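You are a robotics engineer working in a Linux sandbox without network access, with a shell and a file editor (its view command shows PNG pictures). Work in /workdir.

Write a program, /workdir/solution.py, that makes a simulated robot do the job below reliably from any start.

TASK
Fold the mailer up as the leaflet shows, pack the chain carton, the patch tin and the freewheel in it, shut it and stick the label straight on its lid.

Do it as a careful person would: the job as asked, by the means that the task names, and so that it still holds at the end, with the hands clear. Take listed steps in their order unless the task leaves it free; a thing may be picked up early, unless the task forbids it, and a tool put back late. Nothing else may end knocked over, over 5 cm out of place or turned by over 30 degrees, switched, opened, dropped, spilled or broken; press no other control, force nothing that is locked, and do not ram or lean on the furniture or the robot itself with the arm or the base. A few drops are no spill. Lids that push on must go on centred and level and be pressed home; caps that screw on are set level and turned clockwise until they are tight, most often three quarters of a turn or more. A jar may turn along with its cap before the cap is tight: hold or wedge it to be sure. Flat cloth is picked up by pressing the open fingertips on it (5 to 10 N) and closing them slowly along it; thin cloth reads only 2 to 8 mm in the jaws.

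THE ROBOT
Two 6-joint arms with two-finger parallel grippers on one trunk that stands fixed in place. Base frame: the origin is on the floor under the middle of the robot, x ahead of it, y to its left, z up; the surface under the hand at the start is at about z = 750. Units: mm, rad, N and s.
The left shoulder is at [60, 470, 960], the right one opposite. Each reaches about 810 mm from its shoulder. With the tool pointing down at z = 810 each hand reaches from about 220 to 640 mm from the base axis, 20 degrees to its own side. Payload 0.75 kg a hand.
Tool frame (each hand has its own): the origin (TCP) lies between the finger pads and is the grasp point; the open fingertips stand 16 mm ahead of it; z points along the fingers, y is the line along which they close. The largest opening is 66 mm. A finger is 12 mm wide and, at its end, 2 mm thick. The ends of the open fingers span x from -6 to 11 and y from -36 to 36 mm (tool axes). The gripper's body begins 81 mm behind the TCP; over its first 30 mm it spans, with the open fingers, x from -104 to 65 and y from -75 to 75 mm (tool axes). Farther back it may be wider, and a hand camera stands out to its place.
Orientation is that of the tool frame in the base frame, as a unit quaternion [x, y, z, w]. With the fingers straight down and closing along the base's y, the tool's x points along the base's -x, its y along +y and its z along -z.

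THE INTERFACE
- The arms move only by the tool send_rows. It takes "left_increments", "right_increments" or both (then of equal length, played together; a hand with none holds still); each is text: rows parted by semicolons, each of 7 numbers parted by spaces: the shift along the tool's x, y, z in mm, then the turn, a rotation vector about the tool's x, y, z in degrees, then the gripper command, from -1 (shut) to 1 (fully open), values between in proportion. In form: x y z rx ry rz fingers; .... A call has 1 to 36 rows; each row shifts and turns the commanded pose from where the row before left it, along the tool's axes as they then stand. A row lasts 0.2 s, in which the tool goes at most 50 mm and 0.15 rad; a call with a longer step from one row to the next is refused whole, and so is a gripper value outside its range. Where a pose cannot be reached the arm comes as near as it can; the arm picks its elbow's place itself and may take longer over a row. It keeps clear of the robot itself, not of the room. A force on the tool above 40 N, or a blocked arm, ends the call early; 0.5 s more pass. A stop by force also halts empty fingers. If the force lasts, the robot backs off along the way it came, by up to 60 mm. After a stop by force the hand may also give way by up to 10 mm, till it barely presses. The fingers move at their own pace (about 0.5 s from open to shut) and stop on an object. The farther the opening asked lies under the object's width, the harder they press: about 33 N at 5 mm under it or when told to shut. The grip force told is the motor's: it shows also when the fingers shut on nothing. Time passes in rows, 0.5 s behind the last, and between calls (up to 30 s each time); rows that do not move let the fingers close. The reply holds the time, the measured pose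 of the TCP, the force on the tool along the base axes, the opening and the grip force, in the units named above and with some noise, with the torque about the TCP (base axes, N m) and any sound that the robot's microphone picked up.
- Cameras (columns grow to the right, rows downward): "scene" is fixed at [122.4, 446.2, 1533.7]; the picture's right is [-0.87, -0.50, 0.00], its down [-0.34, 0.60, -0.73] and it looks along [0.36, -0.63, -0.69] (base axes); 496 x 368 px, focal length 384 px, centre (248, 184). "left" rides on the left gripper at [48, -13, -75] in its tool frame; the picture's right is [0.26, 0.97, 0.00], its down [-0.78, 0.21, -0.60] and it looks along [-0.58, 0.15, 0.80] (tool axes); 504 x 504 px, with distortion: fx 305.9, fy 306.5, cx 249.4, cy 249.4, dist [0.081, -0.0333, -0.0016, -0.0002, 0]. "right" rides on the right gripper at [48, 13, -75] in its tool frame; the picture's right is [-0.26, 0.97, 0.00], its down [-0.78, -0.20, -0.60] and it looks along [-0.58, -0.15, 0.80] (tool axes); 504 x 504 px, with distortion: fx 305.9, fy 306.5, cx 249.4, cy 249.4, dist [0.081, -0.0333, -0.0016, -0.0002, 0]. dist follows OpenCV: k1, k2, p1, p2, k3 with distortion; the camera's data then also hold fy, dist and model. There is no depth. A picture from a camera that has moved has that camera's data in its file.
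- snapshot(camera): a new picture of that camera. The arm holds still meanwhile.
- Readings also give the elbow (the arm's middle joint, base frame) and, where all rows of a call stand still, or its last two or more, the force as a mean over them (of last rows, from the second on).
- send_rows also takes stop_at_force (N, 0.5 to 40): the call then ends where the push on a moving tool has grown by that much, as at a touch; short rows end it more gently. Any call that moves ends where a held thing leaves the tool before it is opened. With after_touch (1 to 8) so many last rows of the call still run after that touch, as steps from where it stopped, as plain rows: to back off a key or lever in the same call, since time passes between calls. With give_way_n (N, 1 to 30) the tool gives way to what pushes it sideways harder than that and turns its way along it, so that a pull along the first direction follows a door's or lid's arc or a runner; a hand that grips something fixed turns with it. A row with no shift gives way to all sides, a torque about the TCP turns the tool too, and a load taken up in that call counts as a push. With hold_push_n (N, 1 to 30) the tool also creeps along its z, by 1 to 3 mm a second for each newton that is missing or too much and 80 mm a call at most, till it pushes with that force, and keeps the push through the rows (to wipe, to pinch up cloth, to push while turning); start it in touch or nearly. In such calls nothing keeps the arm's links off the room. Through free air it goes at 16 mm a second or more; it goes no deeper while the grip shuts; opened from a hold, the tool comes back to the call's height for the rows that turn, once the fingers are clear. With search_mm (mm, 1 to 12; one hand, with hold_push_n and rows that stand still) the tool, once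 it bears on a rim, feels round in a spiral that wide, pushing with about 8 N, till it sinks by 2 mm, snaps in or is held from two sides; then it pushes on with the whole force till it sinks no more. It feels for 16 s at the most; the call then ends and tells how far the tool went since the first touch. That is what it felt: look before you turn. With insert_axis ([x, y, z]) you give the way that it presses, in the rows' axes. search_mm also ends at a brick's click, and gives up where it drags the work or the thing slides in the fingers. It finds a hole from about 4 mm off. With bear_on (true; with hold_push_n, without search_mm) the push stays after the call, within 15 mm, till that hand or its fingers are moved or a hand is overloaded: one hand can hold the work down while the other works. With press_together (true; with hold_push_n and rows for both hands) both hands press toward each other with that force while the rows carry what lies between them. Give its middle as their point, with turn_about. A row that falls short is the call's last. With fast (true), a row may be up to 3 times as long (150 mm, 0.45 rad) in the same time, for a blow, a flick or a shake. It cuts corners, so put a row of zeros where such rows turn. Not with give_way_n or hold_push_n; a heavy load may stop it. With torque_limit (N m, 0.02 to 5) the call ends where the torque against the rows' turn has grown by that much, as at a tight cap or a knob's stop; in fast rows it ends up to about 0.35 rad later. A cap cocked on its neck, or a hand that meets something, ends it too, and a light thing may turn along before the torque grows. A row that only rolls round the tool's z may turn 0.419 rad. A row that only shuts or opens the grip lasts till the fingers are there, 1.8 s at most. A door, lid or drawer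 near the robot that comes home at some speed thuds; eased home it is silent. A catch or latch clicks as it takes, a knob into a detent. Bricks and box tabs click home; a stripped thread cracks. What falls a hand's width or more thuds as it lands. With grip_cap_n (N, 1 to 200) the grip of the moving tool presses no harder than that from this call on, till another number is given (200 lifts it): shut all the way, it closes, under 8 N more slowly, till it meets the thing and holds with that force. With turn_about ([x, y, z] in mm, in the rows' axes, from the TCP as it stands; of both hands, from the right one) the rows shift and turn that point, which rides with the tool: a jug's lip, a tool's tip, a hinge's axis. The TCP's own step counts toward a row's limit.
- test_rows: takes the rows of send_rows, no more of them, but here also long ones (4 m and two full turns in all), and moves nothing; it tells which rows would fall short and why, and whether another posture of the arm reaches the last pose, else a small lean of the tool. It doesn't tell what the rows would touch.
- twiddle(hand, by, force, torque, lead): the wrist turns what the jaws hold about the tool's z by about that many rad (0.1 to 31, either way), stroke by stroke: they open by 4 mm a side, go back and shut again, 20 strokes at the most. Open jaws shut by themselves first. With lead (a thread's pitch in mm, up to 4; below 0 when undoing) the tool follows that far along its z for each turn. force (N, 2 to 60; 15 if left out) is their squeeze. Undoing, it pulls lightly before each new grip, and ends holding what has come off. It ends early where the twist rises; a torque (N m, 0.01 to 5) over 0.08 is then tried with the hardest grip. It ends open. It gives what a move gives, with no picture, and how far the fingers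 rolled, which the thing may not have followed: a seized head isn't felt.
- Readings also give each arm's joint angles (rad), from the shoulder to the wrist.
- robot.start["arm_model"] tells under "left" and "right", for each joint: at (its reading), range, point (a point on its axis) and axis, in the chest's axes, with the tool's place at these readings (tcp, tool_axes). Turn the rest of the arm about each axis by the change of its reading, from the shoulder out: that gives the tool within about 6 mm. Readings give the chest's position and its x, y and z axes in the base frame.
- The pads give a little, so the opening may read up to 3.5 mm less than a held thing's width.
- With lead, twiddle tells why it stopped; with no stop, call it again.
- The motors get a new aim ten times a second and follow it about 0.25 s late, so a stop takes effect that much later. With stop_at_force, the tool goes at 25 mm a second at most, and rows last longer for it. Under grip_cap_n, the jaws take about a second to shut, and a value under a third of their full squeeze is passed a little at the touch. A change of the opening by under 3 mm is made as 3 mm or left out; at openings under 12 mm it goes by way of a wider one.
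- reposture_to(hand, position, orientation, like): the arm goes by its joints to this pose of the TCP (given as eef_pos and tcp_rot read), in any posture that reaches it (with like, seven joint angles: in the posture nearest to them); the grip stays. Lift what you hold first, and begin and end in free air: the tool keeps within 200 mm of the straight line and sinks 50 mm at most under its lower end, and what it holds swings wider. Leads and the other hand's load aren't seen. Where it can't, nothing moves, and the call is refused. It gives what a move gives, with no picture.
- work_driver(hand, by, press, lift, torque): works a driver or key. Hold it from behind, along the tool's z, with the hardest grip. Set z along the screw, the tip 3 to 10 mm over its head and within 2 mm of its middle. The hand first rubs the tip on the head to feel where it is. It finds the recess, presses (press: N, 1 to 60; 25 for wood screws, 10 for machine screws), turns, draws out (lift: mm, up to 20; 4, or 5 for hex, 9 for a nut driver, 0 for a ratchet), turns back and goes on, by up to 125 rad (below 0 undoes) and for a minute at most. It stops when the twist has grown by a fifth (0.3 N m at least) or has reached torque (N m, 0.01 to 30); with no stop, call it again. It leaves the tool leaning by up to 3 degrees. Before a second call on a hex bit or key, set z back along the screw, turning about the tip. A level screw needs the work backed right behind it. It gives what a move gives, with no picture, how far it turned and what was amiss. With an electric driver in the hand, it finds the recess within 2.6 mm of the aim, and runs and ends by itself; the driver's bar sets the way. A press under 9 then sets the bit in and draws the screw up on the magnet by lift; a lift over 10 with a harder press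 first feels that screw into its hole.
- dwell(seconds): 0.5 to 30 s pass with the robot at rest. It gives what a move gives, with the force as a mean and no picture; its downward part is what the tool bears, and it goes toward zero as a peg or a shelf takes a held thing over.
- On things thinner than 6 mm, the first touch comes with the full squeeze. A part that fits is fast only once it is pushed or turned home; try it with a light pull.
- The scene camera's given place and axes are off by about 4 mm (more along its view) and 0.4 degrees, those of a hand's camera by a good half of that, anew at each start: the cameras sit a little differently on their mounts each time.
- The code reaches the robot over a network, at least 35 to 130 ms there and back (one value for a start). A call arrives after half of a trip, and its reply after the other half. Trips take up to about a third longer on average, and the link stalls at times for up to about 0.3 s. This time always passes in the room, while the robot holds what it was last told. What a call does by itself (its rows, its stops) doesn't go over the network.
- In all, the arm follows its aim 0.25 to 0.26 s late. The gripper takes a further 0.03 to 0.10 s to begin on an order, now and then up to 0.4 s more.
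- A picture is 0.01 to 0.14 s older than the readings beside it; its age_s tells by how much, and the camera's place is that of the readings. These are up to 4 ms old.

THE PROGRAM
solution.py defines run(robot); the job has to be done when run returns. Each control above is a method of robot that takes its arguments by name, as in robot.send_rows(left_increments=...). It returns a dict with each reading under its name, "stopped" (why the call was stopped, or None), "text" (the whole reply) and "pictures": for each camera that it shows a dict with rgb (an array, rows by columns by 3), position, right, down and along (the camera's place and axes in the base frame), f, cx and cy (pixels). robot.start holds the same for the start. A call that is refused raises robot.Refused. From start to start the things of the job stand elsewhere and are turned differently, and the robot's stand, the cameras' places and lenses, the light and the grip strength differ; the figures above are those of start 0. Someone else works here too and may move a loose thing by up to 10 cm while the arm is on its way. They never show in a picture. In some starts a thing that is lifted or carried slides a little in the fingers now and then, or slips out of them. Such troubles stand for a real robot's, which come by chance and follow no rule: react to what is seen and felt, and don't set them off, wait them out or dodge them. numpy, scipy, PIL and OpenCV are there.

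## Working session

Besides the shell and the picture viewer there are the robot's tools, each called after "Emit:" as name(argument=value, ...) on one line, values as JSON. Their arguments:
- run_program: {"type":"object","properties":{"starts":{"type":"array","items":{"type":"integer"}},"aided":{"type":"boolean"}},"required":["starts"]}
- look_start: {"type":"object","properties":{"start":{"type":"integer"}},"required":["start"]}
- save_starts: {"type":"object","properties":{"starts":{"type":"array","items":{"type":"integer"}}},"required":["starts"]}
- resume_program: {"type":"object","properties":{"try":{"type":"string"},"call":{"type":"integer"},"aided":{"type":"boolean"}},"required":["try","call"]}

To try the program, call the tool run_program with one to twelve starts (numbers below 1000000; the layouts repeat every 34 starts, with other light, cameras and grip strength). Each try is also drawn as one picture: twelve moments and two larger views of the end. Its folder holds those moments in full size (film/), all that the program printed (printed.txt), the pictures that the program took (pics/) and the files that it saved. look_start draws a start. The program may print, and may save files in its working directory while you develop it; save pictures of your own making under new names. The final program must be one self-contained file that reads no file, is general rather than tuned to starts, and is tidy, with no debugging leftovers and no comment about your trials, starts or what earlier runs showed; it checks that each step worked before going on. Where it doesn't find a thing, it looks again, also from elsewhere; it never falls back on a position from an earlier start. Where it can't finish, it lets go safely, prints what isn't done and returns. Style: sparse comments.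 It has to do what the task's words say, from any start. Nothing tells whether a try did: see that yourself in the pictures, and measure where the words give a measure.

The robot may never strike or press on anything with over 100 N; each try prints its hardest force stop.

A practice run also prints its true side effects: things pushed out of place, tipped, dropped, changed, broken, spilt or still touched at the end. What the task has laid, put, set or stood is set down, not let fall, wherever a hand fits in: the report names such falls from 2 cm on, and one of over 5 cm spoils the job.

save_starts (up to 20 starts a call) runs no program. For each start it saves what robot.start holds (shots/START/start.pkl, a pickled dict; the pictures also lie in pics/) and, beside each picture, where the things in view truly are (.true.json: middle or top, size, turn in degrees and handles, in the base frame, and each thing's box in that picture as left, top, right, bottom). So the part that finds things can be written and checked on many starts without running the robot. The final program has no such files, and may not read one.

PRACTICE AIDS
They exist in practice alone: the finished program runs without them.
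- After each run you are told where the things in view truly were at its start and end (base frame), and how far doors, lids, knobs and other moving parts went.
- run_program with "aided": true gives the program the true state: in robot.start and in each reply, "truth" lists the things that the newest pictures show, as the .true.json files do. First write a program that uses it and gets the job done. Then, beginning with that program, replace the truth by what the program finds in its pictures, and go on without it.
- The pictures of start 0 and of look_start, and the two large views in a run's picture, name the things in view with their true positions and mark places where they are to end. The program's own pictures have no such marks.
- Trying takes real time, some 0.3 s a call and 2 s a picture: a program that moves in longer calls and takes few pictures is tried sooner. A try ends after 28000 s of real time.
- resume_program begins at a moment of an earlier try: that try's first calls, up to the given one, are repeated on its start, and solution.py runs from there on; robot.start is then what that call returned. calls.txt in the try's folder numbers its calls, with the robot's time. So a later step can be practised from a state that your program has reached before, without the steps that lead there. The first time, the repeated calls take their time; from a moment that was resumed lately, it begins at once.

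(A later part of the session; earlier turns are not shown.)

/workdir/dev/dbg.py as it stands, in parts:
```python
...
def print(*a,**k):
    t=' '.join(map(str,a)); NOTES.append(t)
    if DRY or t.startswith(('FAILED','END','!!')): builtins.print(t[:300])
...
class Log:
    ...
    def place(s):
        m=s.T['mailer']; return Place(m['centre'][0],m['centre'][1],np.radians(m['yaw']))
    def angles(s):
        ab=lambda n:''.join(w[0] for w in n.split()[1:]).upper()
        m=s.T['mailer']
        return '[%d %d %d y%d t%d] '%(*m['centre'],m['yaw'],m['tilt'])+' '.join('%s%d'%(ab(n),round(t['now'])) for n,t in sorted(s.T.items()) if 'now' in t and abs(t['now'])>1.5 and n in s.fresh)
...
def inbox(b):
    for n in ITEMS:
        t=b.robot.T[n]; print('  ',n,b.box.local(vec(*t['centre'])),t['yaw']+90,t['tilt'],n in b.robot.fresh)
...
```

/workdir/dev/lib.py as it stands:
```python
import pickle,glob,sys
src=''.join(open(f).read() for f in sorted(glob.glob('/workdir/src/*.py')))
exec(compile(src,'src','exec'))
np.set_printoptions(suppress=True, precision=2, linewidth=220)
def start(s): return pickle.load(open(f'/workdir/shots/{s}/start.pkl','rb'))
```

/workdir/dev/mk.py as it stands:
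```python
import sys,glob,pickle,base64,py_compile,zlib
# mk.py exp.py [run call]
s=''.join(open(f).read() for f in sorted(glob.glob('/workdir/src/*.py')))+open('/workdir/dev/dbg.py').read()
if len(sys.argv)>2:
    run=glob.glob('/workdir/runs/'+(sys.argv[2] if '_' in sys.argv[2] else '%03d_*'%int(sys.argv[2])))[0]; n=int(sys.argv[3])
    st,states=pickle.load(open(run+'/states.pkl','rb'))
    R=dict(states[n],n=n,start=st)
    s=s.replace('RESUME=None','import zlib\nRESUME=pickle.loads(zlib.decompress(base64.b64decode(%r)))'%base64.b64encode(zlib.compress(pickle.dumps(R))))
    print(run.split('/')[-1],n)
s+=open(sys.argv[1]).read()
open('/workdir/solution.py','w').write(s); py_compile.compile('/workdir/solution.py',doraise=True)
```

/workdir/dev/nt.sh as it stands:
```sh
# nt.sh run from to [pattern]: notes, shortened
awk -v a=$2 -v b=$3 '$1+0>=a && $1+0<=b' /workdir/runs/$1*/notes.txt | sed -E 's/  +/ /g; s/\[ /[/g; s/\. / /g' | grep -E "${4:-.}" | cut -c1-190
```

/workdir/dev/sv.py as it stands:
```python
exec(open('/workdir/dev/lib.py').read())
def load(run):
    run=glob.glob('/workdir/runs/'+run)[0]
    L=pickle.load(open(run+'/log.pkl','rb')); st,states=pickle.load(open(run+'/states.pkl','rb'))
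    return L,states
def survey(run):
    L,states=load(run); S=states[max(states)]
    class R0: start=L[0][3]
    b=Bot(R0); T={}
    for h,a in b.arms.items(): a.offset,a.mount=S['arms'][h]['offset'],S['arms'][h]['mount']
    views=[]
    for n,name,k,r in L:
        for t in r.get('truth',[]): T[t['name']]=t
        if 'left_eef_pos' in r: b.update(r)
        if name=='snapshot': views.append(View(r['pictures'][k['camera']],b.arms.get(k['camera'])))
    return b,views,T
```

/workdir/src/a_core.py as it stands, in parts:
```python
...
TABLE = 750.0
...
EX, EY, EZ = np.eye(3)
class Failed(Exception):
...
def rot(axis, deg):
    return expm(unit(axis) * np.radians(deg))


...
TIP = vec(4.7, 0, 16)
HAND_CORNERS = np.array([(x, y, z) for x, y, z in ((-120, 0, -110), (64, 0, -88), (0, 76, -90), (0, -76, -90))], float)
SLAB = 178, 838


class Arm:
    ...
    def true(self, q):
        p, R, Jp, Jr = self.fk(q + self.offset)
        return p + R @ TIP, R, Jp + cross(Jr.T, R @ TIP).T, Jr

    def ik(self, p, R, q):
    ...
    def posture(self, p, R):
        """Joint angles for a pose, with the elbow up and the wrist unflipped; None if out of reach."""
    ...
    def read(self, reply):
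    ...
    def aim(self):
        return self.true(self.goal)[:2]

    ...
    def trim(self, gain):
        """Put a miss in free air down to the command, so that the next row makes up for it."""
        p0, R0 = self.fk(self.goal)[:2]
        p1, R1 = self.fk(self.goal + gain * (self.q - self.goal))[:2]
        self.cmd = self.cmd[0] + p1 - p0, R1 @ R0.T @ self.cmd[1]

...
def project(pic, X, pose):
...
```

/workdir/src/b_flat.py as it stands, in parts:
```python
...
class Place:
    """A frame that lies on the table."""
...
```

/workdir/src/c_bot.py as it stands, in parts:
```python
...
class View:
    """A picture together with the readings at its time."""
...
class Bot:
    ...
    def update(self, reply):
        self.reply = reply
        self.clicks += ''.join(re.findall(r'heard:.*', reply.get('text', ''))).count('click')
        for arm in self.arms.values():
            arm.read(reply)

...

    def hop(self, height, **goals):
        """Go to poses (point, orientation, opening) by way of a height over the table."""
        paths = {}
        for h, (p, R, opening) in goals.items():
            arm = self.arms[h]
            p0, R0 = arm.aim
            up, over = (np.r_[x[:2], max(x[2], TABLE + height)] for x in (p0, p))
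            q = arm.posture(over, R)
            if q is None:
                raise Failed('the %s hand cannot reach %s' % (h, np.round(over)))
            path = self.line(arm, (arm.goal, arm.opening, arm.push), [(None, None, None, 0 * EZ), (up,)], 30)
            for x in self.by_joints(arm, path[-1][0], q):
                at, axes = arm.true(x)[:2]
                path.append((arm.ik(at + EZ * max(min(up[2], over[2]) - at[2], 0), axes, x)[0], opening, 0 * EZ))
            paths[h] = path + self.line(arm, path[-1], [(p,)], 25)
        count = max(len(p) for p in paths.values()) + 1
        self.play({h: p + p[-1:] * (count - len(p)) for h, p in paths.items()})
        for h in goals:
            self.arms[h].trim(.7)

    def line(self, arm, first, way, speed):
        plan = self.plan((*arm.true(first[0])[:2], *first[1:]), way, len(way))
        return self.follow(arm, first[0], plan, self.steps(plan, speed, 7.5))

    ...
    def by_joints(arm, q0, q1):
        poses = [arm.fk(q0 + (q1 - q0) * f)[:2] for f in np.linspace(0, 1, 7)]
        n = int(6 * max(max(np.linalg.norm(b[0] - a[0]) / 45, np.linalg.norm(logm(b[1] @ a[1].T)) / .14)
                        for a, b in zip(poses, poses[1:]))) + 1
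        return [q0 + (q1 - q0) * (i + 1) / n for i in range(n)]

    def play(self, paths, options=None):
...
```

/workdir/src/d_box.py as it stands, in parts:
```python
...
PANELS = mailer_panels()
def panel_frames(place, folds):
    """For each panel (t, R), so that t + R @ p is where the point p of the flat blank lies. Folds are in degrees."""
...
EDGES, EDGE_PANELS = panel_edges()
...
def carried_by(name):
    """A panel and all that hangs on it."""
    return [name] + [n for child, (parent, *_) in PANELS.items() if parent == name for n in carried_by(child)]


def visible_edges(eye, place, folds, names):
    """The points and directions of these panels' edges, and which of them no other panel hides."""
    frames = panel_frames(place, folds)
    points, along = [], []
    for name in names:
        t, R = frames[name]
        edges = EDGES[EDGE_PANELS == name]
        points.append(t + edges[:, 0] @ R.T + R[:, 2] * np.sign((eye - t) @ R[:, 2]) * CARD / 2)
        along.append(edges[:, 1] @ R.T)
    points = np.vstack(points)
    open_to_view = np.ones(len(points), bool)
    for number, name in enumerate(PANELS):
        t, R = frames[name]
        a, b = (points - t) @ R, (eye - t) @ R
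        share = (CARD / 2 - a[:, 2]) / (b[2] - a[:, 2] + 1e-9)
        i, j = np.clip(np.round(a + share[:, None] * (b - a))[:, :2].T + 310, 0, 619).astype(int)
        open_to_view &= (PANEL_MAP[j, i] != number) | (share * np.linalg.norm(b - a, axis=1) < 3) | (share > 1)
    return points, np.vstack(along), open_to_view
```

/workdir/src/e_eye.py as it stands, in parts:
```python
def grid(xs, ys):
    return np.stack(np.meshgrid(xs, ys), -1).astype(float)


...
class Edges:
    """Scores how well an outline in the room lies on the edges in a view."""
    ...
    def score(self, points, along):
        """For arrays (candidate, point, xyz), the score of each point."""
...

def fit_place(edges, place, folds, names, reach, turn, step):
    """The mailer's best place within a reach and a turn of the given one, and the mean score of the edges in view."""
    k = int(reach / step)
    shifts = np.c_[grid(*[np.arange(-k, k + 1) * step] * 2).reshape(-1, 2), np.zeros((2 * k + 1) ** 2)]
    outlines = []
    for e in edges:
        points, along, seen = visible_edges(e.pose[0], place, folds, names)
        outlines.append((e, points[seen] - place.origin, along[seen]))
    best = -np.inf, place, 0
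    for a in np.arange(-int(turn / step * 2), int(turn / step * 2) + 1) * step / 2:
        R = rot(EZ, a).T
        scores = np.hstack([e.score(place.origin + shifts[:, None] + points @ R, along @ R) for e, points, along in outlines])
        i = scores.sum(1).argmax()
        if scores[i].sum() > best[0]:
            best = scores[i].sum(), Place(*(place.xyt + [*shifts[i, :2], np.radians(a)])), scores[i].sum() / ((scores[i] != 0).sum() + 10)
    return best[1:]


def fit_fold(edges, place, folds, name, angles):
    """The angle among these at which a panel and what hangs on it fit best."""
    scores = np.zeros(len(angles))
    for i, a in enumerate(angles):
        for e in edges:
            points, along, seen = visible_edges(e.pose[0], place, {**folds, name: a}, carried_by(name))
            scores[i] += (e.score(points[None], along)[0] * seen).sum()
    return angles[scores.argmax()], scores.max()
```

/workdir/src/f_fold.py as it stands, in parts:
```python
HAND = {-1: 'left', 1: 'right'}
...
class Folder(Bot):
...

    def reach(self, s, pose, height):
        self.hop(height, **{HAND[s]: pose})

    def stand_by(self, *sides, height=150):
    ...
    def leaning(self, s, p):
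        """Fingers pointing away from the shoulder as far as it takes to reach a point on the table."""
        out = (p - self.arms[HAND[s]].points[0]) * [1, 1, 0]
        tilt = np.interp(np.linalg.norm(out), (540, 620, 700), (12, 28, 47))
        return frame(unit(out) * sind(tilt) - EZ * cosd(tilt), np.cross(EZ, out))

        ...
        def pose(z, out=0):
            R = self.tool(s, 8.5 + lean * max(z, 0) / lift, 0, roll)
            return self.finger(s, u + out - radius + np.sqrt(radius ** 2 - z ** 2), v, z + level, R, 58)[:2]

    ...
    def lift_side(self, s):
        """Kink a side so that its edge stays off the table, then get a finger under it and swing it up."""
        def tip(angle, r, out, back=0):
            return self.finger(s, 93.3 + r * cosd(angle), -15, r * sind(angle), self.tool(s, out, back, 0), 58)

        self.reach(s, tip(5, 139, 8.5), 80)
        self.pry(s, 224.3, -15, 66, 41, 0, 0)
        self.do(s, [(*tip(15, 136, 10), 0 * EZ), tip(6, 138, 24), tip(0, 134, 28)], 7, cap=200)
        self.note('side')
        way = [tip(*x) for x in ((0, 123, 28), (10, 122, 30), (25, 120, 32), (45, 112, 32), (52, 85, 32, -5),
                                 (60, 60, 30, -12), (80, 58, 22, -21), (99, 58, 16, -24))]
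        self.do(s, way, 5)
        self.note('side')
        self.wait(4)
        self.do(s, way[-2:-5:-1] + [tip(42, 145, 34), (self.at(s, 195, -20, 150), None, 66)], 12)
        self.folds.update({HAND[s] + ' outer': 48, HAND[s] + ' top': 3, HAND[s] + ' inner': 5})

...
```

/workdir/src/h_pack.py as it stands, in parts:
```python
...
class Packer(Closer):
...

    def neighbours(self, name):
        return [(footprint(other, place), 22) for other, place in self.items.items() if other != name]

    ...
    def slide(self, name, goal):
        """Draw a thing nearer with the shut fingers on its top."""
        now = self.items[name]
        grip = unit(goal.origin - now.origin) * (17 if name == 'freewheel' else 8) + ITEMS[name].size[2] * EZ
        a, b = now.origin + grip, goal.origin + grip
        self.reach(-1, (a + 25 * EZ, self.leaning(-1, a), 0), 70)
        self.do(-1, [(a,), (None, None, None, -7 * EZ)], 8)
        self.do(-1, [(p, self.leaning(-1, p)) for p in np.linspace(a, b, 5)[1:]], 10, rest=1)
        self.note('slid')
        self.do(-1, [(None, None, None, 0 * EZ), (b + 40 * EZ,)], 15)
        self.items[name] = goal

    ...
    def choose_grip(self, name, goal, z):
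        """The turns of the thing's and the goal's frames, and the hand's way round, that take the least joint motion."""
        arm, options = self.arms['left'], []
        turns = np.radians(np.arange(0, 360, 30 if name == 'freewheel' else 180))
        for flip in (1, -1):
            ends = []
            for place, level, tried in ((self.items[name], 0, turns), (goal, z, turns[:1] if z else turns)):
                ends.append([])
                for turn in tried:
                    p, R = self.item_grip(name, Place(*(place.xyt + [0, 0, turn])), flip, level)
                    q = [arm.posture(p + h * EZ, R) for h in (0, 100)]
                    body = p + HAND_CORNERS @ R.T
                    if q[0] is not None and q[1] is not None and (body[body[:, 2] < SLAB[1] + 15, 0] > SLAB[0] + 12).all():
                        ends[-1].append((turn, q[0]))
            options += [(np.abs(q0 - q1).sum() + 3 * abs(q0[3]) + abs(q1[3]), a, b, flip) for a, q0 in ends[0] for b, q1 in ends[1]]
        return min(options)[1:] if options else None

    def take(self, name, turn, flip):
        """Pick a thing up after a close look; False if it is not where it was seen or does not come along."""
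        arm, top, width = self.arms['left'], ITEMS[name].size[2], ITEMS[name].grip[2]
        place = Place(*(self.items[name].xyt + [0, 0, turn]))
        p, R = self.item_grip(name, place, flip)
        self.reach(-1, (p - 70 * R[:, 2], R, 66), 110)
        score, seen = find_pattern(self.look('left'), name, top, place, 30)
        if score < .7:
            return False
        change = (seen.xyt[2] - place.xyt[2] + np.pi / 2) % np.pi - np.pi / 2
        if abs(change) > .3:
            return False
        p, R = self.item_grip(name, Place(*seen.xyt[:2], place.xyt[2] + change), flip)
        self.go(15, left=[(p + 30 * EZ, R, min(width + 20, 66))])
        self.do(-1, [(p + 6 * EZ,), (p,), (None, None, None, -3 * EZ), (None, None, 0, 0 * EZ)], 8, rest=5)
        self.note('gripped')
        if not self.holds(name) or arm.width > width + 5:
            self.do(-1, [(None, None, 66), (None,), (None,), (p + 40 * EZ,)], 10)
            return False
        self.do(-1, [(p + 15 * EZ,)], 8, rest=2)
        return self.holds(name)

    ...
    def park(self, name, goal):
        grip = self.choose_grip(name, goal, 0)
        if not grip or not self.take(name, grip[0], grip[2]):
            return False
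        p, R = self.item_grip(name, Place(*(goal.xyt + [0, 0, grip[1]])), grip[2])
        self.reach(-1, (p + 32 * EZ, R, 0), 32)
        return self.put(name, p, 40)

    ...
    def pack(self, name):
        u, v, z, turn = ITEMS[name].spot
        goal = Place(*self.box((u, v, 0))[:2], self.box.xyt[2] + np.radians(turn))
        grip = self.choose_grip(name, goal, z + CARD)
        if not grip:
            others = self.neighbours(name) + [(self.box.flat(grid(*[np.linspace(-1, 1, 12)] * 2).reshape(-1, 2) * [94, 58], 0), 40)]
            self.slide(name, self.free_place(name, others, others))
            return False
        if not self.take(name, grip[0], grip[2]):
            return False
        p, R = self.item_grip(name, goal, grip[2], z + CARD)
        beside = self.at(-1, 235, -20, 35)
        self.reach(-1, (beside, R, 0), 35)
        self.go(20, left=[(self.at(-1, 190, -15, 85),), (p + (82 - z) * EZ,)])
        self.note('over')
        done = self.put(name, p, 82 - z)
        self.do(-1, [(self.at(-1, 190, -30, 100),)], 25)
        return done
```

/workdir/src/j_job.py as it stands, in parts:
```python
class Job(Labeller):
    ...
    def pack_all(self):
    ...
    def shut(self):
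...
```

```bash
cd /workdir; python - <<'E'
s=open('src/a_core.py').read()
s=s.replace('''HAND_CORNERS = np.array([(x, y, z) for x, y, z in ((-120, 0, -110), (64, 0, -88), (0, 76, -90), (0, -76, -90))], float)
SLAB = 178, 838
''','''# The gripper's bulk behind its fingertips, as boxes in the tool's axes
BULK = np.array([((-25, -76, -117), (21, 76, -90)), ((-120, -23, -157), (-70, 23, -110)),
                 ((-80, -38, -215), (30, 38, -117)), ((20, -28, -112), (64, 28, -88))], float)
TRUNK_EDGE = np.array([(x, y, z) for x, z in ((178, 838), (178, 808), (148, 838)) for y in range(-600, 600, 12)], float)


def gap(p, R, points):
    """The least distance of points from the bulk of a hand at a pose."""
    local = ((points - p) @ R)[:, None]
    return np.linalg.norm(local - np.clip(local, BULK[:, 0], BULK[:, 1]), axis=2).min()
''')
open('src/a_core.py','w').write(s)
s=open('src/c_bot.py').read()
a=s.index("    def hop("); b=s.index("    def line(")
s=s[:a]+'''    def hop(self, height, avoid=None, **goals):
        """Go to poses (point, orientation, opening) by way of a height over the table, or higher to pass over points."""
        paths = {}
        for h, (p, R, opening) in goals.items():
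            arm = self.arms[h]
            for level in TABLE + np.arange(height, height + 151, 25):
                up, over = (np.r_[x[:2], max(x[2], level)] for x in (arm.aim[0], p))
                q = arm.posture(over, R)
                if q is None:
                    raise Failed('the %s hand cannot reach %s' % (h, np.round(over)))
                rise, across = self.line(arm, (arm.goal, arm.opening, arm.push), [(None, None, None, 0 * EZ), (up,)], 30), []
                for x in self.by_joints(arm, rise[-1][0], q):
                    at, axes = arm.true(x)[:2]
                    across.append((arm.ik(at + EZ * max(min(up[2], over[2]) - at[2], 0), axes, x)[0], opening, 0 * EZ))
                if avoid is None or min(gap(*arm.true(x)[:2], avoid) for x, _, _ in across) > 12:
                    break
            paths[h] = rise + across + self.line(arm, across[-1], [(p,)], 25)
        count = max(len(p) for p in paths.values()) + 1
        self.play({h: p + p[-1:] * (count - len(p)) for h, p in paths.items()})
        for h in goals:
            self.arms[h].trim(.7)

'''+s[b:]
open('src/c_bot.py','w').write(s)
s=open('src/d_box.py').read()
s=s.replace('''def visible_edges(''','''def outline_points(place, folds):
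    return np.vstack([t + EDGES[EDGE_PANELS == name, 0] @ R.T for name, (t, R) in panel_frames(place, folds).items() if name])


def visible_edges(''')
open('src/d_box.py','w').write(s)
s=open('src/f_fold.py').read()
s=s.replace('''    def reach(self, s, pose, height):
        self.hop(height, **{HAND[s]: pose})
''','''    def reach(self, s, pose, height, avoid=None):
        self.hop(height, avoid, **{HAND[s]: pose})
''').replace("66, 41, 0, 0)","66, 38, 0, 0)")
open('src/f_fold.py','w').write(s)
s=open('src/h_pack.py').read()
s=s.replace('''                    body = p + HAND_CORNERS @ R.T
                    if q[0] is not None and q[1] is not None and (body[body[:, 2] < SLAB[1] + 15, 0] > SLAB[0] + 12).all():
''','''                    room = min(gap(x, R, self.obstacles()) for x in (p, p + 35 * EZ, p - 70 * R[:, 2]))
                    if q[0] is not None and q[1] is not None and room > 12:
''')
s=s.replace('''    def neighbours(self''','''    def obstacles(self):
        return np.vstack([outline_points(self.box, self.folds), TRUNK_EDGE])

    def neighbours(self''')
s=s.replace("self.reach(-1, (a + 25 * EZ, self.leaning(-1, a), 0), 70)","self.reach(-1, (a + 25 * EZ, self.leaning(-1, a), 0), 70, self.obstacles())")
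s=s.replace("R, 66), 110)","R, 66), 110, self.obstacles())").replace("(p + 32 * EZ, R, 0), 32)","(p + 32 * EZ, R, 0), 32, self.obstacles())").replace("(beside, R, 0), 35)","(beside, R, 0), 35, self.obstacles())")
open('src/h_pack.py','w').write(s)
E
cat tmp/t4.py; cat > dev/e50.py <<'E'
QUIET=()
@guarded
def run(b,robot,V):
    b.pack_all(); inbox(b)
    b.shut()
E
python dev/mk.py dev/e50.py 093 324
```

```text
exec(open('/workdir/tmp/lay.py').read().split("if __name__")[0])
import time
for s in range(34):
    T=truth(s)
    class R0: start=start(s)
    b=Job(R0); b.box=Place(*T['mailer']['centre'][:2],np.radians(T['mailer']['yaw'])); b.left_edge=max(293,max(T[n]['centre'][1] for n in ITEMS)+60)
    b.items={n:Place(*T[n]['centre'][:2],np.radians(T[n]['yaw'])) for n in ITEMS}; o=[]; t0=time.time()
    b.survey=lambda:None
    def park(n,g):
        o.append('%s>%d,%d,%d'%(n[0],*g.xyt[:2],g.xyt[2]*57.3)); b.items[n]=g; return b.choose_grip(n,g,0)
    def slide(n,g): o.append('%s~%d,%d'%(n[0],*g.xyt[:2])); b.items[n]=g
    b.park,b.slide=park,slide; spot=Place(365 if b.box.xyt[0]>320 else 335,-25,-np.pi/2)
    try: b.clear_table(spot)
    except Failed as e: o.append(str(e))
    b.box=spot; o.append('|')
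    b.take=lambda *a:o.append('ok') or 1/0
    for n in ITEMS:
        for i in range(3):
            try: b.pack(n)
            except ZeroDivisionError: break
        del b.items[n]
    print(s,*o,'%.0fs'%(time.time()-t0))
093_start26 324
```

Emit:
resume_program(try="093_start26", call=324, aided=true)

```text
start 26: the program ran to its end; ended at 1181 s after 98 calls; force stops 0; side effects: none; picture: runs/094_start26/film.png
truly, at the start (base frame, mm): mailer middle [243.0, -110.0, 751.0], turned -75.0 degrees; chain carton middle [473.0, 103.0, 759.0], turned -89.0 degrees; mailer inside top [247.0, -109.0, 753.0], turned -75.0 degrees; patch tin middle [556.0, 261.0, 758.0], turned 48.0 degrees; freewheel middle [275.0, 197.0, 758.0], turned -154.0 degrees; label middle [509.0, -356.0, 825.0], turned -112.0 degrees; mailer left back ear middle [298.0, 23.0, 751.0], turned to 0.0 degrees (shut 90.0, open 0.0); mailer left lid wing middle [386.0, 36.0, 751.0], turned to 0.0 degrees (shut 90.0, open 0.0); mailer right back ear middle [356.0, -199.0, 751.0], turned to 0.0 degrees (shut 90.0, open 0.0); mailer right outer wall middle [275.0, -231.0, 751.0], turned to -0.0 degrees (shut 90.0, open 0.0); mailer left inner wall middle [194.0, 78.0, 751.0], turned to 0.0 degrees (shut 90.0, open 0.0); mailer back wall middle [328.0, -88.0, 751.0], turned to -0.0 degrees (shut 90.0, open 0.0); mailer left wall top middle [203.0, 45.0, 751.0], turned to 0.0 degrees (shut 90.0, open 0.0); mailer right wall top middle [283.0, -265.0, 751.0], turned to 0.0 degrees (shut 90.0, open 0.0); mailer left outer wall middle [211.0, 11.0, 751.0], turned to -0.0 degrees (shut 90.0, open 0.0); mailer right inner wall middle [292.0, -298.0, 751.0], turned to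 0.0 degrees (shut 90.0, open 0.0)
truly, at the end (base frame, mm): mailer middle [355.0, -28.0, 751.0], turned -86.0 degrees; label middle [509.0, -356.0, 825.0], turned -112.0 degrees; mailer right wall top middle [362.0, -118.0, 815.0], turned to 81.0 degrees (shut 90.0, open 0.0); mailer right outer wall middle [362.0, -121.0, 783.0], turned to 89.6 degrees (shut 90.0, open 0.0); mailer right lid wing middle [362.0, -110.0, 789.0], turned to 89.0 degrees (shut 90.0, open 0.0); mailer right inner wall middle [362.0, -114.0, 785.0], turned to 98.3 degrees (shut 90.0, open 0.0); mailer left wall top middle [348.0, 62.0, 815.0], turned to 86.8 degrees (shut 90.0, open 0.0); mailer left outer wall middle [348.0, 65.0, 783.0], turned to 89.6 degrees (shut 90.0, open 0.0); mailer left inner wall middle [348.0, 58.0, 784.0], turned to 92.5 degrees (shut 90.0, open 0.0); mailer left lid wing middle [350.0, 52.0, 789.0], turned to 94.7 degrees (shut 90.0, open 0.0); mailer lid middle [355.0, -28.0, 812.0], turned to 91.2 degrees (shut 90.0, open 0.0); label feeder middle [546.0, -371.0, 787.0], turned -112.0 degrees; mailer front wall middle [298.0, -32.0, 783.0], turned to 89.2 degrees (shut 90.0, open 0.0); mailer back wall middle [411.0, -24.0, 783.0], turned to 91.2 degrees (shut 90.0, open 0.0); mailer leaflet middle [745.0, -113.0, 883.0], turned -90.0 degrees
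truly, parts that move: mailer left back ear turns from 90 (shut) to 0 (open) degrees: 0 at the start, 0 to 101.9 on the way, 89.5 at the end; mailer left lid wing turns from 90 (shut) to 0 (open) degrees: 0 at the start, -0.2 to 163.7 on the way, 94.7 at the end; mailer right back ear turns from 90 (shut) to 0 (open) degrees: 0 at the start, 0 to 101.7 on the way, 89.6 at the end; mailer right outer wall turns from 90 (shut) to 0 (open) degrees: -0 at the start, -0 to 92.5 on the way, 89.6 at the end; mailer left inner wall turns from 90 (shut) to 0 (open) degrees: 0 at the start, 0 to 106 on the way, 92.5 at the end; mailer back wall turns from 90 (shut) to 0 (open) degrees: -0 at the start, -0 to 91.2 on the way, 91.2 at the end; mailer left wall top turns from 90 (shut) to 0 (open) degrees: 0 at the start, -0.1 to 98.3 on the way, 86.8 at the end; mailer right wall top turns from 90 (shut) to 0 (open) degrees: 0 at the start, -1.2 to 94.7 on the way, 81 at the end
END 422 1180.9 [355 -28 751 y-86 t0] BW91 FW89 LIW92 LLW95 LOW90 LWT87 L91 RIW98 RLW89 ROW90 RWT81
```

```bash
cd /workdir; sh dev/nt.sh 094 0 620 | sed -E 's/(FW|[LR][FB]E|[LR]IW|[LR]OW|[LR]WT)[0-9]+ ?//g; s/ t0\]/]/'
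```

```text
331 survey {'patch': (559, 263, 48), 'freew': (470, 278, 0), 'chain': (356, 292, 0)}
335 gripped l [-277.7 213 0.6] e[-0.6 -1.7 -1.4] F[-1 -4 3] w39 [353 -26 751 y-88] L-30 
338 over l [-33.4 6.7 84.2] e[-1.4 2.7 -2.4] F[-12 -5 0] w39 [353 -26 751 y-88] BW89 L-30 
339 down l [-30.6 6.1 8.5] e[1.4 2.1 3.9] F[-9 -5 12] w39 [353 -26 751 y-88] BW89 L-30 
345 == t991 [353 -26 751 y-88] 
349 gripped l [-286.4 106.3 1.9] e[-0.9 -0.1 -0.1] F[-1 -2 8] w18 [353 -26 751 y-88] L-30 
352 over l [12.5 5.6 81.6] e[-2.5 1.6 -5 ] F[-16 -6 -2] w17 [353 -26 751 y-88] BW89 L-30 
353 down l [17.8 3.1 9.6] e[2.8 -0.9 5 ] F[-1 -1 7] w17 [353 -26 751 y-88] BW89 L-30 
359 == t1023 [353 -26 751 y-88] 
363 gripped l [-314.5 11.8 3.7] e[0.4 -0.7 -0.3] F[-1 -1 6] w52 [353 -26 751 y-88] 
366 over l [-2.6 -0.9 85.4] e[-2.6 1.1 -3.2] F[-12 -7 -2] w52 [353 -26 751 y-88] BW89 L-30 
367 down l [-0.6 -3.3 23.1] e[-0.6 -1.3 -0.5] F[0 2 4] w52 [353 -26 751 y-88] BW89 
373 == t1053 [352 -25 751 y-87] 
 patch tin [-29 3 11.] 93.0 0 True
 freewheel [41.5 -7.4 11 ] 149.0 0 True
 chain carton [-0.7 -8.8 29 ] 3.0 0 True
376 pinch r [68.6 131.7 181.7] e[2.6 0.6 -6.8] F[6 -7 3] w2 [352 -25 751 y-87] BW89 L-32 
377 guide r [67 15.1 189.7] e[1 1.2 -2.1] F[-1 6 -2] w2 [352 -24 751 y-87] BW90 L9 TF46 
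380 == t1069 [352 -24 751 y-87] BW90 L9 TF46 
382 wing l [-61 44.7 122.3] e[-0.3 1.3 -1.6] F[-7 -6 4] w62 [353 -24 751 y-86] BW91 LLW127 L10 TF44 
383 wing l [-45.9 39.9 126.3] e[-0.9 -0 -3.7] F[-3 -2 -3] w16 [354 -24 752 y-86] BW91 LLW162 L10 TF44 
390 == t1103 [354 -24 752 y-86] BW91 LLW95 L10 TF44 
393 pinch l [-67.8 7.5 190.5] e[-1.8 0.8 -1.7] F[-7 -5 3] w2 [354 -25 752 y-86] LLW95 L10 TF43 
398 == t1119 [355 -25 751 y-86] BW91 LLW95 L11 TF41 
400 wing r [79.9 36.3 120.3] e[2.9 2.3 -0.7] F[5 -6 5] w62 [355 -26 751 y-86] BW91 LLW95 L12 RLW99 TF40 
401 wings in r [78.5 14.3 92 ] e[1.4 -0.1 -1.4] F[0 3 2] w62 [357 -26 751 y-86] LLW95 L38 RLW102 TF75 
404 guide l [-67.5 -46.2 101.9] e[-1.5 1.1 -2 ] F[-6 -4 7] w2 [357 -26 751 y-87] LLW95 L52 RLW88 TF94 
406 astride r [-12.7 -26.9 108.3] e[-0.7 0.3 -0.8] F[0 -1 4] w51 [358 -28 751 y-87] LLW95 L52 RLW88 TF94 
408 free l [-155 -47.5 100.6] e[1 -0.2 -3.3] F[4 4 -8] w10 [358 -27 751 y-87] LLW95 L52 RLW88 TF86 
411 free l [-12.1 65.2 47.2] e[-0.1 1.2 0.2] F[11 15 -5] w0 [358 -27 751 y-87] BW91 LLW95 L53 TF87 
412 tuck r [-13.3 -19.3 105.5] e[-1.3 0.5 1.6] F[-11 2 1] w38 [357 -27 751 y-86] BW91 LLW95 L54 TF117 
413 tuck r [-14.3 -26.5 83.2] e[-2.3 1.7 3 ] F[-1 -2 6] w38 [357 -27 751 y-86] BW91 LLW95 L66 TF118 
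414 tuck r [-11 -45.5 76 ] e[1 2.4 -0.1] F[11 -4 4] w60 [355 -28 751 y-86] BW91 LLW95 L78 TF100 
415 shut r [-10.7 -47.9 58.7] e[1.3 1.7 -1.7] F[3 0 12] w60 [355 -28 751 y-86] BW91 LLW95 L91 TF88 
422 == t1180 [355 -28 751 y-86] BW91 LLW95 L91 RLW89 
END 422 1180.9 [355 -28 751 y-86] BW91 LLW95 L91 RLW89 
```

```bash
cd /workdir; cat > dev/senses.py <<'E'
exec(open('/workdir/dev/sv.py').read())
import os
def senses(run):
    """(call, views, prior place, prior folds, true place, true folds)"""
    L,states=load(run); S=states[max(states)]; out=[]
    st=pickle.load(open(glob.glob('/workdir/runs/'+run)[0]+'/states.pkl','rb'))[0]
    st['pictures']={c:dict(p,rgb=np.zeros((2,2,3))) for c,p in st['pictures'].items()}
    class R0: start=st
    b=Bot(R0); views={}
    for h,a in b.arms.items(): a.offset,a.mount=S['arms'][h]['offset'],S['arms'][h]['mount']
    for n,name,k,r in L:
        if 'left_eef_pos' in r: b.update(r)
        if name=='snapshot': views[n]=View(r['pictures'][k['camera']],b.arms.get(k['camera']))
    for n,c,xyt,folds in S['V'].get('senses',[]):
        if n+1 in views and n-c+1 in views and n+1 in states:
            m=states[n+1]['mem']; out.append((n,[views[i] for i in range(n-c+1,n+1)],Place(*xyt),folds,Place(*m['box'][1]),m['folds'],views[n+1]))
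    return out
def overlay(view,place,folds,col=(0,0,255),im=None):
    if im is None: im=np.ascontiguousarray((255*(view.pic['rgb'][...,::-1]/255.)**.75).astype(np.uint8))
    P,_,seen=visible_edges(view.pose[0],place,folds,list(PANELS))
    for x in project(view.pic,P[seen],view.pose): cv2.circle(im,tuple(np.round(x*16).astype(int)),14,col,-1,cv2.LINE_AA,4)
    return im
def sheet(ims,c=3,k=1):
    while len(ims)%c: ims.append(ims[0]*0)
    cv2.imwrite('/workdir/tmp/m.png',cv2.resize(np.vstack([np.hstack(ims[i:i+c]) for i in range(0,len(ims),c)]),None,fx=k,fy=k,interpolation=cv2.INTER_AREA))
E
python - <<'E'
exec(open('dev/senses.py').read())
A=senses('087_start26')[:6]+senses('093*')[:5]+senses('094*')
print([(a[0],len(a[1])) for a in A])
sheet([overlay(A[i][1][0],A[i][4],A[i][5]) for i in (0,2,5,6,7,8,10,13,15,17)[:9]],3,.9)
E
```

```text
[(157, 2), (178, 2), (202, 1), (209, 1), (220, 2), (230, 1), (243, 2), (262, 1), (285, 1), (310, 1), (323, 2), (344, 2), (358, 2), (372, 2), (379, 1), (389, 1), (397, 1), (421, 2)]
```

View /workdir/tmp/m.png

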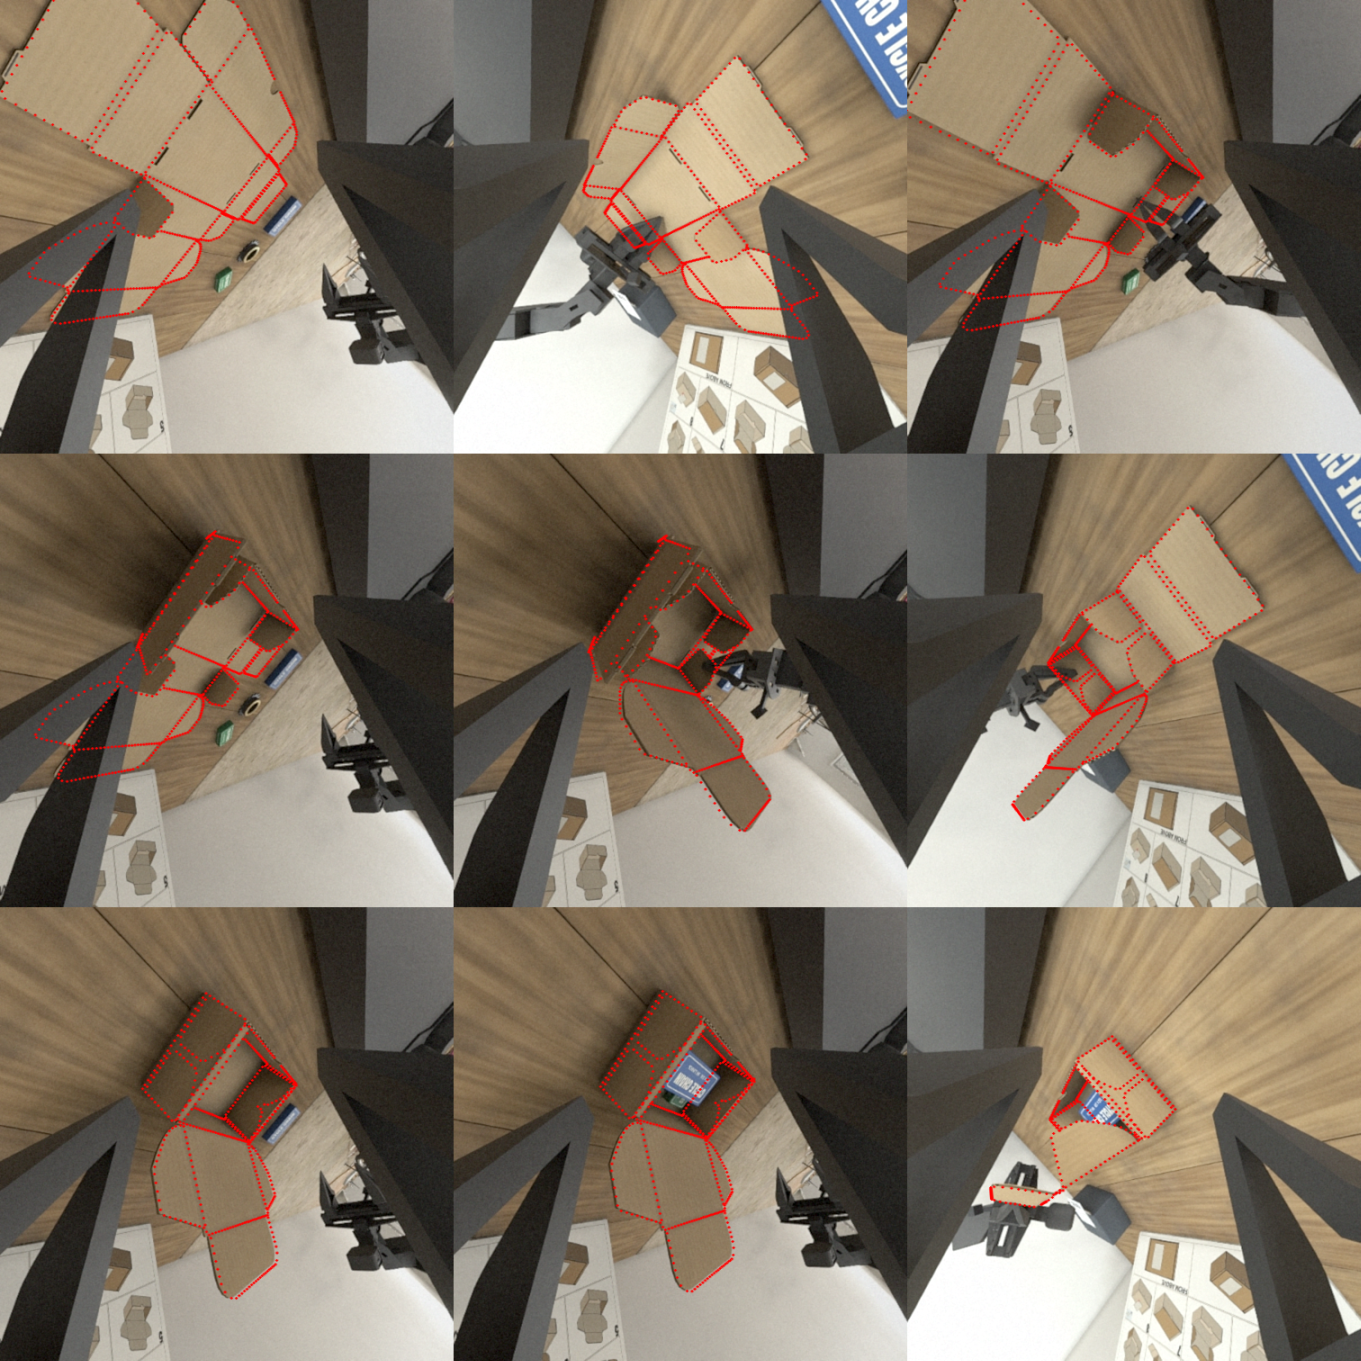

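```bash
cd /workdir; python - <<'E'
s=open('src/e_eye.py').read()
a=s.index("def fit_place")
s=s[:a]+'''def fit_place(edges, place, folds, names, reach, turn, step):
    """The mailer's best place within a reach and a turn of the given one, and the mean score of the edges in view."""
    k = int(reach / step)
    shifts = np.c_[grid(*[np.arange(-k, k + 1) * step] * 2).reshape(-1, 2), np.zeros((2 * k + 1) ** 2)]
    outlines = []
    for e in edges:
        points, along, seen = visible_edges(e.pose[0], place, folds, names)
        outlines.append((e, points[seen] - place.origin, along[seen]))
    best = -np.inf, place, 0
    for a in np.arange(-int(turn / step * 2), int(turn / step * 2) + 1) * step / 2:
        R = rot(EZ, a).T
        scores = np.hstack([e.score(place.origin + shifts[:, None] + points @ R, along @ R) for e, points, along in outlines])
        i = scores.sum(1).argmax()
        if scores[i].sum() > best[0]:
            best = scores[i].sum(), Place(*(place.xyt + [*shifts[i, :2], np.radians(a)])), scores[i].sum() / ((scores[i] != 0).sum() + 10)
    return best[1:]


def fit_fold(edges, place, folds, name, angles):
    """The angle among these at which a panel and what hangs on it fit best, and the score."""
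    scores = np.zeros(len(angles))
    for i, a in enumerate(angles):
        for e in edges:
            points, along, seen = visible_edges(e.pose[0], place, {**folds, name: a}, carried_by(name))
            scores[i] += (e.score(points[None], along)[0] * seen).sum()
    return angles[scores.argmax()], scores.max()
'''
open('src/e_eye.py','w').write(s)
E
cat > tmp/t6.py <<'E'
exec(open('dev/senses.py').read())
import time
A=senses('087_start26')[:6]+senses('093*')[:5]+senses('094*')+senses('087_start0')+senses('087_start19')[:6]
pickle.dump(None,open('/dev/null','wb'))
for n,views,p0,f0,p1,f1,_ in A:
    t=time.time(); names=list(PANELS)
    E2=[Edges(v,2.) for v in views]; E1=[Edges(v,1.) for v in views]
    p,sc=fit_place(E2,p0,f0,names,12,5,3)
    p,sc=fit_place(E1,p,f0,names,3,1.5,.75)
    pt,st=fit_place(E1,p1,f1,names,3,1.5,.75)
    print(n,len(views),'prior',(p0.xyt-p1.xyt)*[1,1,57.3],'fit',(p.xyt-p1.xyt)*[1,1,57.3],'%.2f'%sc,'true folds',(pt.xyt-p1.xyt)*[1,1,57.3],'%.2f'%st,{k:(round(f0[k]),round(f1[k])) for k in f0 if abs(f0[k]-f1[k])>4},'%.1fs'%(time.time()-t))
E
python tmp/t6.py | sed -E "s/ +/ /g; s/\[ /[/g; s/right /R/g; s/left /L/g; s/'//g; s/([0-9]\.[0-9])[0-9]([] ])/\1\2/g"
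```

```text
157 2 prior [1. 0. 0.] fit [1. -1.5 0. ] 0.1 true folds [0.7 -1.5 0. ] 0.1 {} 0.3s
178 2 prior [-1. 0. 0.] fit [0.5 -3. -0.3] 0.1 true folds [0. -3. -0.3] 0.1 {} 0.3s
202 1 prior [-2. -4. 0.] fit [1.7 -1.7 0.3] 0.1 true folds [1.5 -1.5 0.3] 0.1 {} 0.2s
209 1 prior [0. 0. 0.] fit [0.7 -1.5 0. ] 0.1 true folds [2.2 -1.5 0.3] 0.1 {Rfront ear: (0, -10)} 0.1s
220 2 prior [0. -2. 0.] fit [0. -2.7 0. ] 0.1 true folds [0. -2.2 0. ] 0.1 {} 0.3s
230 1 prior [-1. 2. -1.] fit [0.5 -3.2 -1. ] 0.1 true folds [0.7 -3. -1.1] 0.1 {} 0.1s
243 2 prior [0. 1. 0.] fit [0. -2. -1.1] 0.1 true folds [0. -1.5 -1.1] 0.2 {Rinner: (5, 10)} 0.3s
262 1 prior [0. -1. -1.] fit [12.7 6.5 0.1] 0.1 true folds [-0.7 0.7 -0.7] 0.2 {back: (86, 81), Lback ear: (84, 89)} 0.1s
285 1 prior [1. -1. 1.] fit [4. -1. 1.3] 0.1 true folds [1.5 -1.5 0.3] 0.2 {Rtop: (86, 81), Rinner: (94, 99)} 0.1s
310 1 prior [1. 0. -1.] fit [-2.7 -2.2 -1. ] 0.1 true folds [0. -1.5 -0.7] 0.1 {} 0.1s
323 2 prior [1. 0. 0.] fit [1. -0.7 -0.3] 0.2 true folds [0.7 -0.7 -0.3] 0.2 {} 0.3s
344 2 prior [0. 0. 0.] fit [0.7 -2.2 -0.3] 0.2 true folds [0.7 -2.2 -0.3] 0.2 {} 0.2s
358 2 prior [0. 0. 0.] fit [0.7 -1.5 -0.3] 0.2 true folds [0.7 -1.5 -0.3] 0.2 {} 0.2s
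372 2 prior [1. -1. -1.] fit [0.2 -2.5 -0.2] 0.2 true folds [0. -2.2 -0.7] 0.2 {} 0.3s
379 1 prior [0. -1. 0.] fit [-0.7 -1.7 0.3] 0.2 true folds [0. -0.7 -0.3] 0.2 {} 0.1s
389 1 prior [-2. 0. -1.] fit [-0.5 -2.2 0.1] 0.2 true folds [0. -2.2 -0.3] 0.2 {Lwing: (90, 95)} 0.1s
397 1 prior [-1. 1. 0.] fit [1.2 -2. -0.3] 0.2 true folds [0.7 -2.2 0. ] 0.2 {} 0.1s
421 2 prior [0. 3. 0.] fit [0. -2.2 -0.3] 0.2 true folds [0. -2.2 -0.3] 0.2 {} 0.2s
136 2 prior [-2. -2. -1.] fit [-1.2 -2.7 -0.2] 0.1 true folds [-0.7 -3. -0.3] 0.1 {} 0.3s
157 2 prior [-1. 0. 0.] fit [-1. -2.2 -0.3] 0.1 true folds [-0.7 -2.2 -0.3] 0.1 {} 0.3s
181 1 prior [-5. -4. 1.] fit [2.5 -2.5 0.6] 0.1 true folds [-0.7 -2.2 -0.3] 0.1 {} 0.2s
188 1 prior [-3. 1. 0.] fit [0. -2.7 0. ] 0.1 true folds [1.5 -2.2 0.3] 0.1 {Rfront ear: (0, -21)} 0.2s
199 2 prior [-2. -2. 0.] fit [-0.5 -2. -0.3] 0.1 true folds [0. -2.2 -0.3] 0.1 {} 0.3s
209 1 prior [-1. 2. 0.] fit [0.5 -1.7 -0.3] 0.1 true folds [0.7 -1.5 -0.7] 0.1 {} 0.1s
227 2 prior [0. 0. 0.] fit [1.5 -3. -0.3] 0.1 true folds [0.7 -2.2 -0.3] 0.1 {Rtop: (15, 5)} 0.3s
246 1 prior [-1. -1. -2.] fit [-0.2 -2.5 -0.8] 0.1 true folds [0. -2.2 -0.7] 0.2 {back: (86, 80)} 0.1s
269 1 prior [-1. -2. 0.] fit [3.5 1.7 1.1] 0.1 true folds [0. 1.5 0. ] 0.1 {back: (90, 86), Rtop: (86, 92), Rinner: (94, 89)} 0.1s
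105 2 prior [-3. 0. -1.] fit [-1.5 -2.2 0.1] 0.1 true folds [-1.5 -2.2 0. ] 0.1 {} 0.3s
126 2 prior [0. -1. 0.] fit [-0.7 -2.5 -0.3] 0.1 true folds [-0.7 -2.2 -0.3] 0.1 {Rback ear: (102, 98)} 0.3s
150 1 prior [-1. -1. -1.] fit [0.5 -1.7 0.1] 0.1 true folds [0.7 -1.5 0. ] 0.1 {} 0.1s
157 1 prior [-3. 1. -1.] fit [-0.7 -1.2 -1. ] 0.1 true folds [0.7 -1.5 -0.7] 0.1 {Rfront ear: (0, -19)} 0.1s
168 2 prior [-1. -3. 0.] fit [-0.2 0. -0.7] 0.1 true folds [-0.7 -1.5 -0.7] 0.1 {} 0.3s
178 1 prior [-1. 2. 0.] fit [0.5 -0.2 -0.7] 0.1 true folds [0.7 0. -0.7] 0.1 {} 0.1s
```

```bash
cd /workdir; cat >> src/e_eye.py <<'E'


def track(views, place, folds, loose, reach=12):
    """Fit the mailer's place and its loose folds {name: angles to try}; also gives how well the whole fits."""
    coarse, rough, fine = ([Edges(view, blur) for view in views] for blur in (4, 2, 1))
    firm = [name for name in PANELS if not any(name in carried_by(other) for other in loose)]
    if reach > 12:
        place = fit_place(coarse, place, folds, firm, reach, 30, 6)[0]
    place = fit_place(rough, place, folds, firm, 12, 6, 3)[0]
    place = fit_place(fine, place, folds, firm, 3, 1.5, 1)[0]
    folds = dict(folds)
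    for name in PANELS:
        if name in loose:
            folds[name] = fit_fold(rough, place, folds, name, loose[name])
    for name in PANELS:
        if name in loose:
            folds[name] = fit_fold(fine, place, folds, name, folds[name] + np.arange(-4, 5))
    place, score = fit_place(fine, place, folds, list(PANELS), 1, .5, .5)
    return place, folds, score
E
python - <<'E'
s=open('/workdir/src/e_eye.py').read()
s=s.replace('fit best, and the score."""','fit best."""').replace("return angles[scores.argmax()], scores.max()","return angles[scores.argmax()]")
open('/workdir/src/e_eye.py','w').write(s)
E
cat > tmp/t6.py <<'E'
exec(open('dev/senses.py').read())
import time
sh=lambda k:''.join(w[0] for w in k.split()).upper() if ' ' in k else k
for run in (('087_start26',),('087_start0',),('087_start19',),('093*','094*')):
  A=sum((senses(r)[:5 if r=='093*' else 99] for r in run),[]); last=dict.fromkeys(PANELS,0.) if len(run)==1 else senses('087_start26')[5][5]
  for n,views,p0,f0,p1,f1,_ in A:
    t=time.time()
    loose={k:np.arange(-45,135,3) for k in f0 if abs(f0[k]-last[k])>8 and not k.endswith(('top','inner'))}
    for k in ('back','lid'):
        if abs(f0[k])>5: loose.setdefault(k,f0[k]+np.arange(-12,13,2))
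    p,f,sc=track(views,p0,f0,loose); last=f1
    print(n,len(views),'%.1f %.1f %.1f'%tuple((p.xyt-p1.xyt)*[1,1,57.3]),'s%.2f'%sc,' '.join('%s%d/%d/%d%s'%(sh(k),f0[k],f1[k],f[k],'!!'*int(abs(f[k]-f1[k])>6)) for k in loose))
E
python tmp/t6.py
```

```text
157 2 1.0 -2.0 0.0 s0.18 RBE102/102/106
178 2 0.0 -3.0 -0.5 s0.19 LBE102/102/105
202 1 1.5 -1.5 0.3 s0.18 front48/49/47
209 1 2.0 -2.0 0.3 s0.19 front88/86/104!!
220 2 0.0 -2.0 0.0 s0.19 LFE92/93/95
230 1 -0.5 -3.0 -0.8 s0.18 RFE92/92/94
248 2 1.0 -2.5 -0.5 s0.18 RO46/0/-9!!
267 1 -1.0 1.0 -0.3 s0.23 back86/81/82 LBE84/88/91
136 2 -1.0 -3.0 -0.5 s0.18 RBE102/102/-4!!
157 2 -1.0 -2.0 -0.3 s0.19 LBE102/102/99
181 1 2.5 -2.0 0.5 s0.15 front48/50/46
188 1 -0.5 -2.5 0.3 s0.16 front88/89/92
199 2 0.0 -2.0 -0.5 s0.19 LFE92/92/90
209 1 0.5 -2.0 -0.5 s0.20 RFE92/92/94
227 2 -1.0 -2.5 -0.8 s0.19 RO46/47/61!!
246 1 0.0 -2.5 -1.0 s0.26 back86/80/81 LBE84/86/-16!!
269 1 1.0 -1.5 0.0 s0.19 back90/85/86 RBE90/89/10!! RO90/89/91
105 2 -2.0 -2.5 0.0 s0.15 RBE102/102/-2!!
126 2 -0.5 -2.5 -0.5 s0.18 LBE102/102/100
150 1 0.5 -1.5 0.0 s0.15 front48/49/46
157 1 0.0 -1.5 -0.8 s0.16 front88/89/102!!
168 2 -0.5 0.0 -0.8 s0.18 LFE92/89/90
178 1 0.5 0.0 -0.8 s0.17 RFE92/91/95
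196 2 -0.5 -0.5 -0.8 s0.17 RO46/0/-9!!
215 1 1.0 0.5 -0.5 s0.24 back86/91/91 LBE84/89/101!!
243 2 0.0 -2.0 -1.0 s0.20 RO48/49/51
262 1 -3.0 4.5 -0.5 s0.20 back86/81/80 LBE84/88/99!!
285 1 1.0 -1.5 0.3 s0.21 back90/88/88 RBE90/89/11!! RO90/89/91
310 1 1.0 -0.5 -1.5 s0.16 LO90/90/36!! back88/89/89
323 2 0.5 -2.0 -0.3 s0.22 lid-30/-30/-30 back89/89/88
344 2 0.5 -2.5 -0.3 s0.24 back89/89/88 lid-30/-30/-30
358 2 1.0 -2.0 -0.3 s0.24 back89/89/90 lid-30/-30/-33
372 2 0.0 -2.5 -0.3 s0.23 back89/89/90 lid-30/-30/-33
379 1 0.5 -1.0 -0.3 s0.22 lid8/9/7 flap50/46/50 back89/89/91
389 1 1.0 -2.5 0.0 s0.22 LW90/94/101!! back89/90/90 lid9/10/12
397 1 2.0 -2.5 0.0 s0.24 back90/90/91 lid10/11/10
421 2 -0.5 -3.0 -0.3 s0.21 lid90/91/95 flap90/90/48!! RW89/89/-33!! back90/91/88
```

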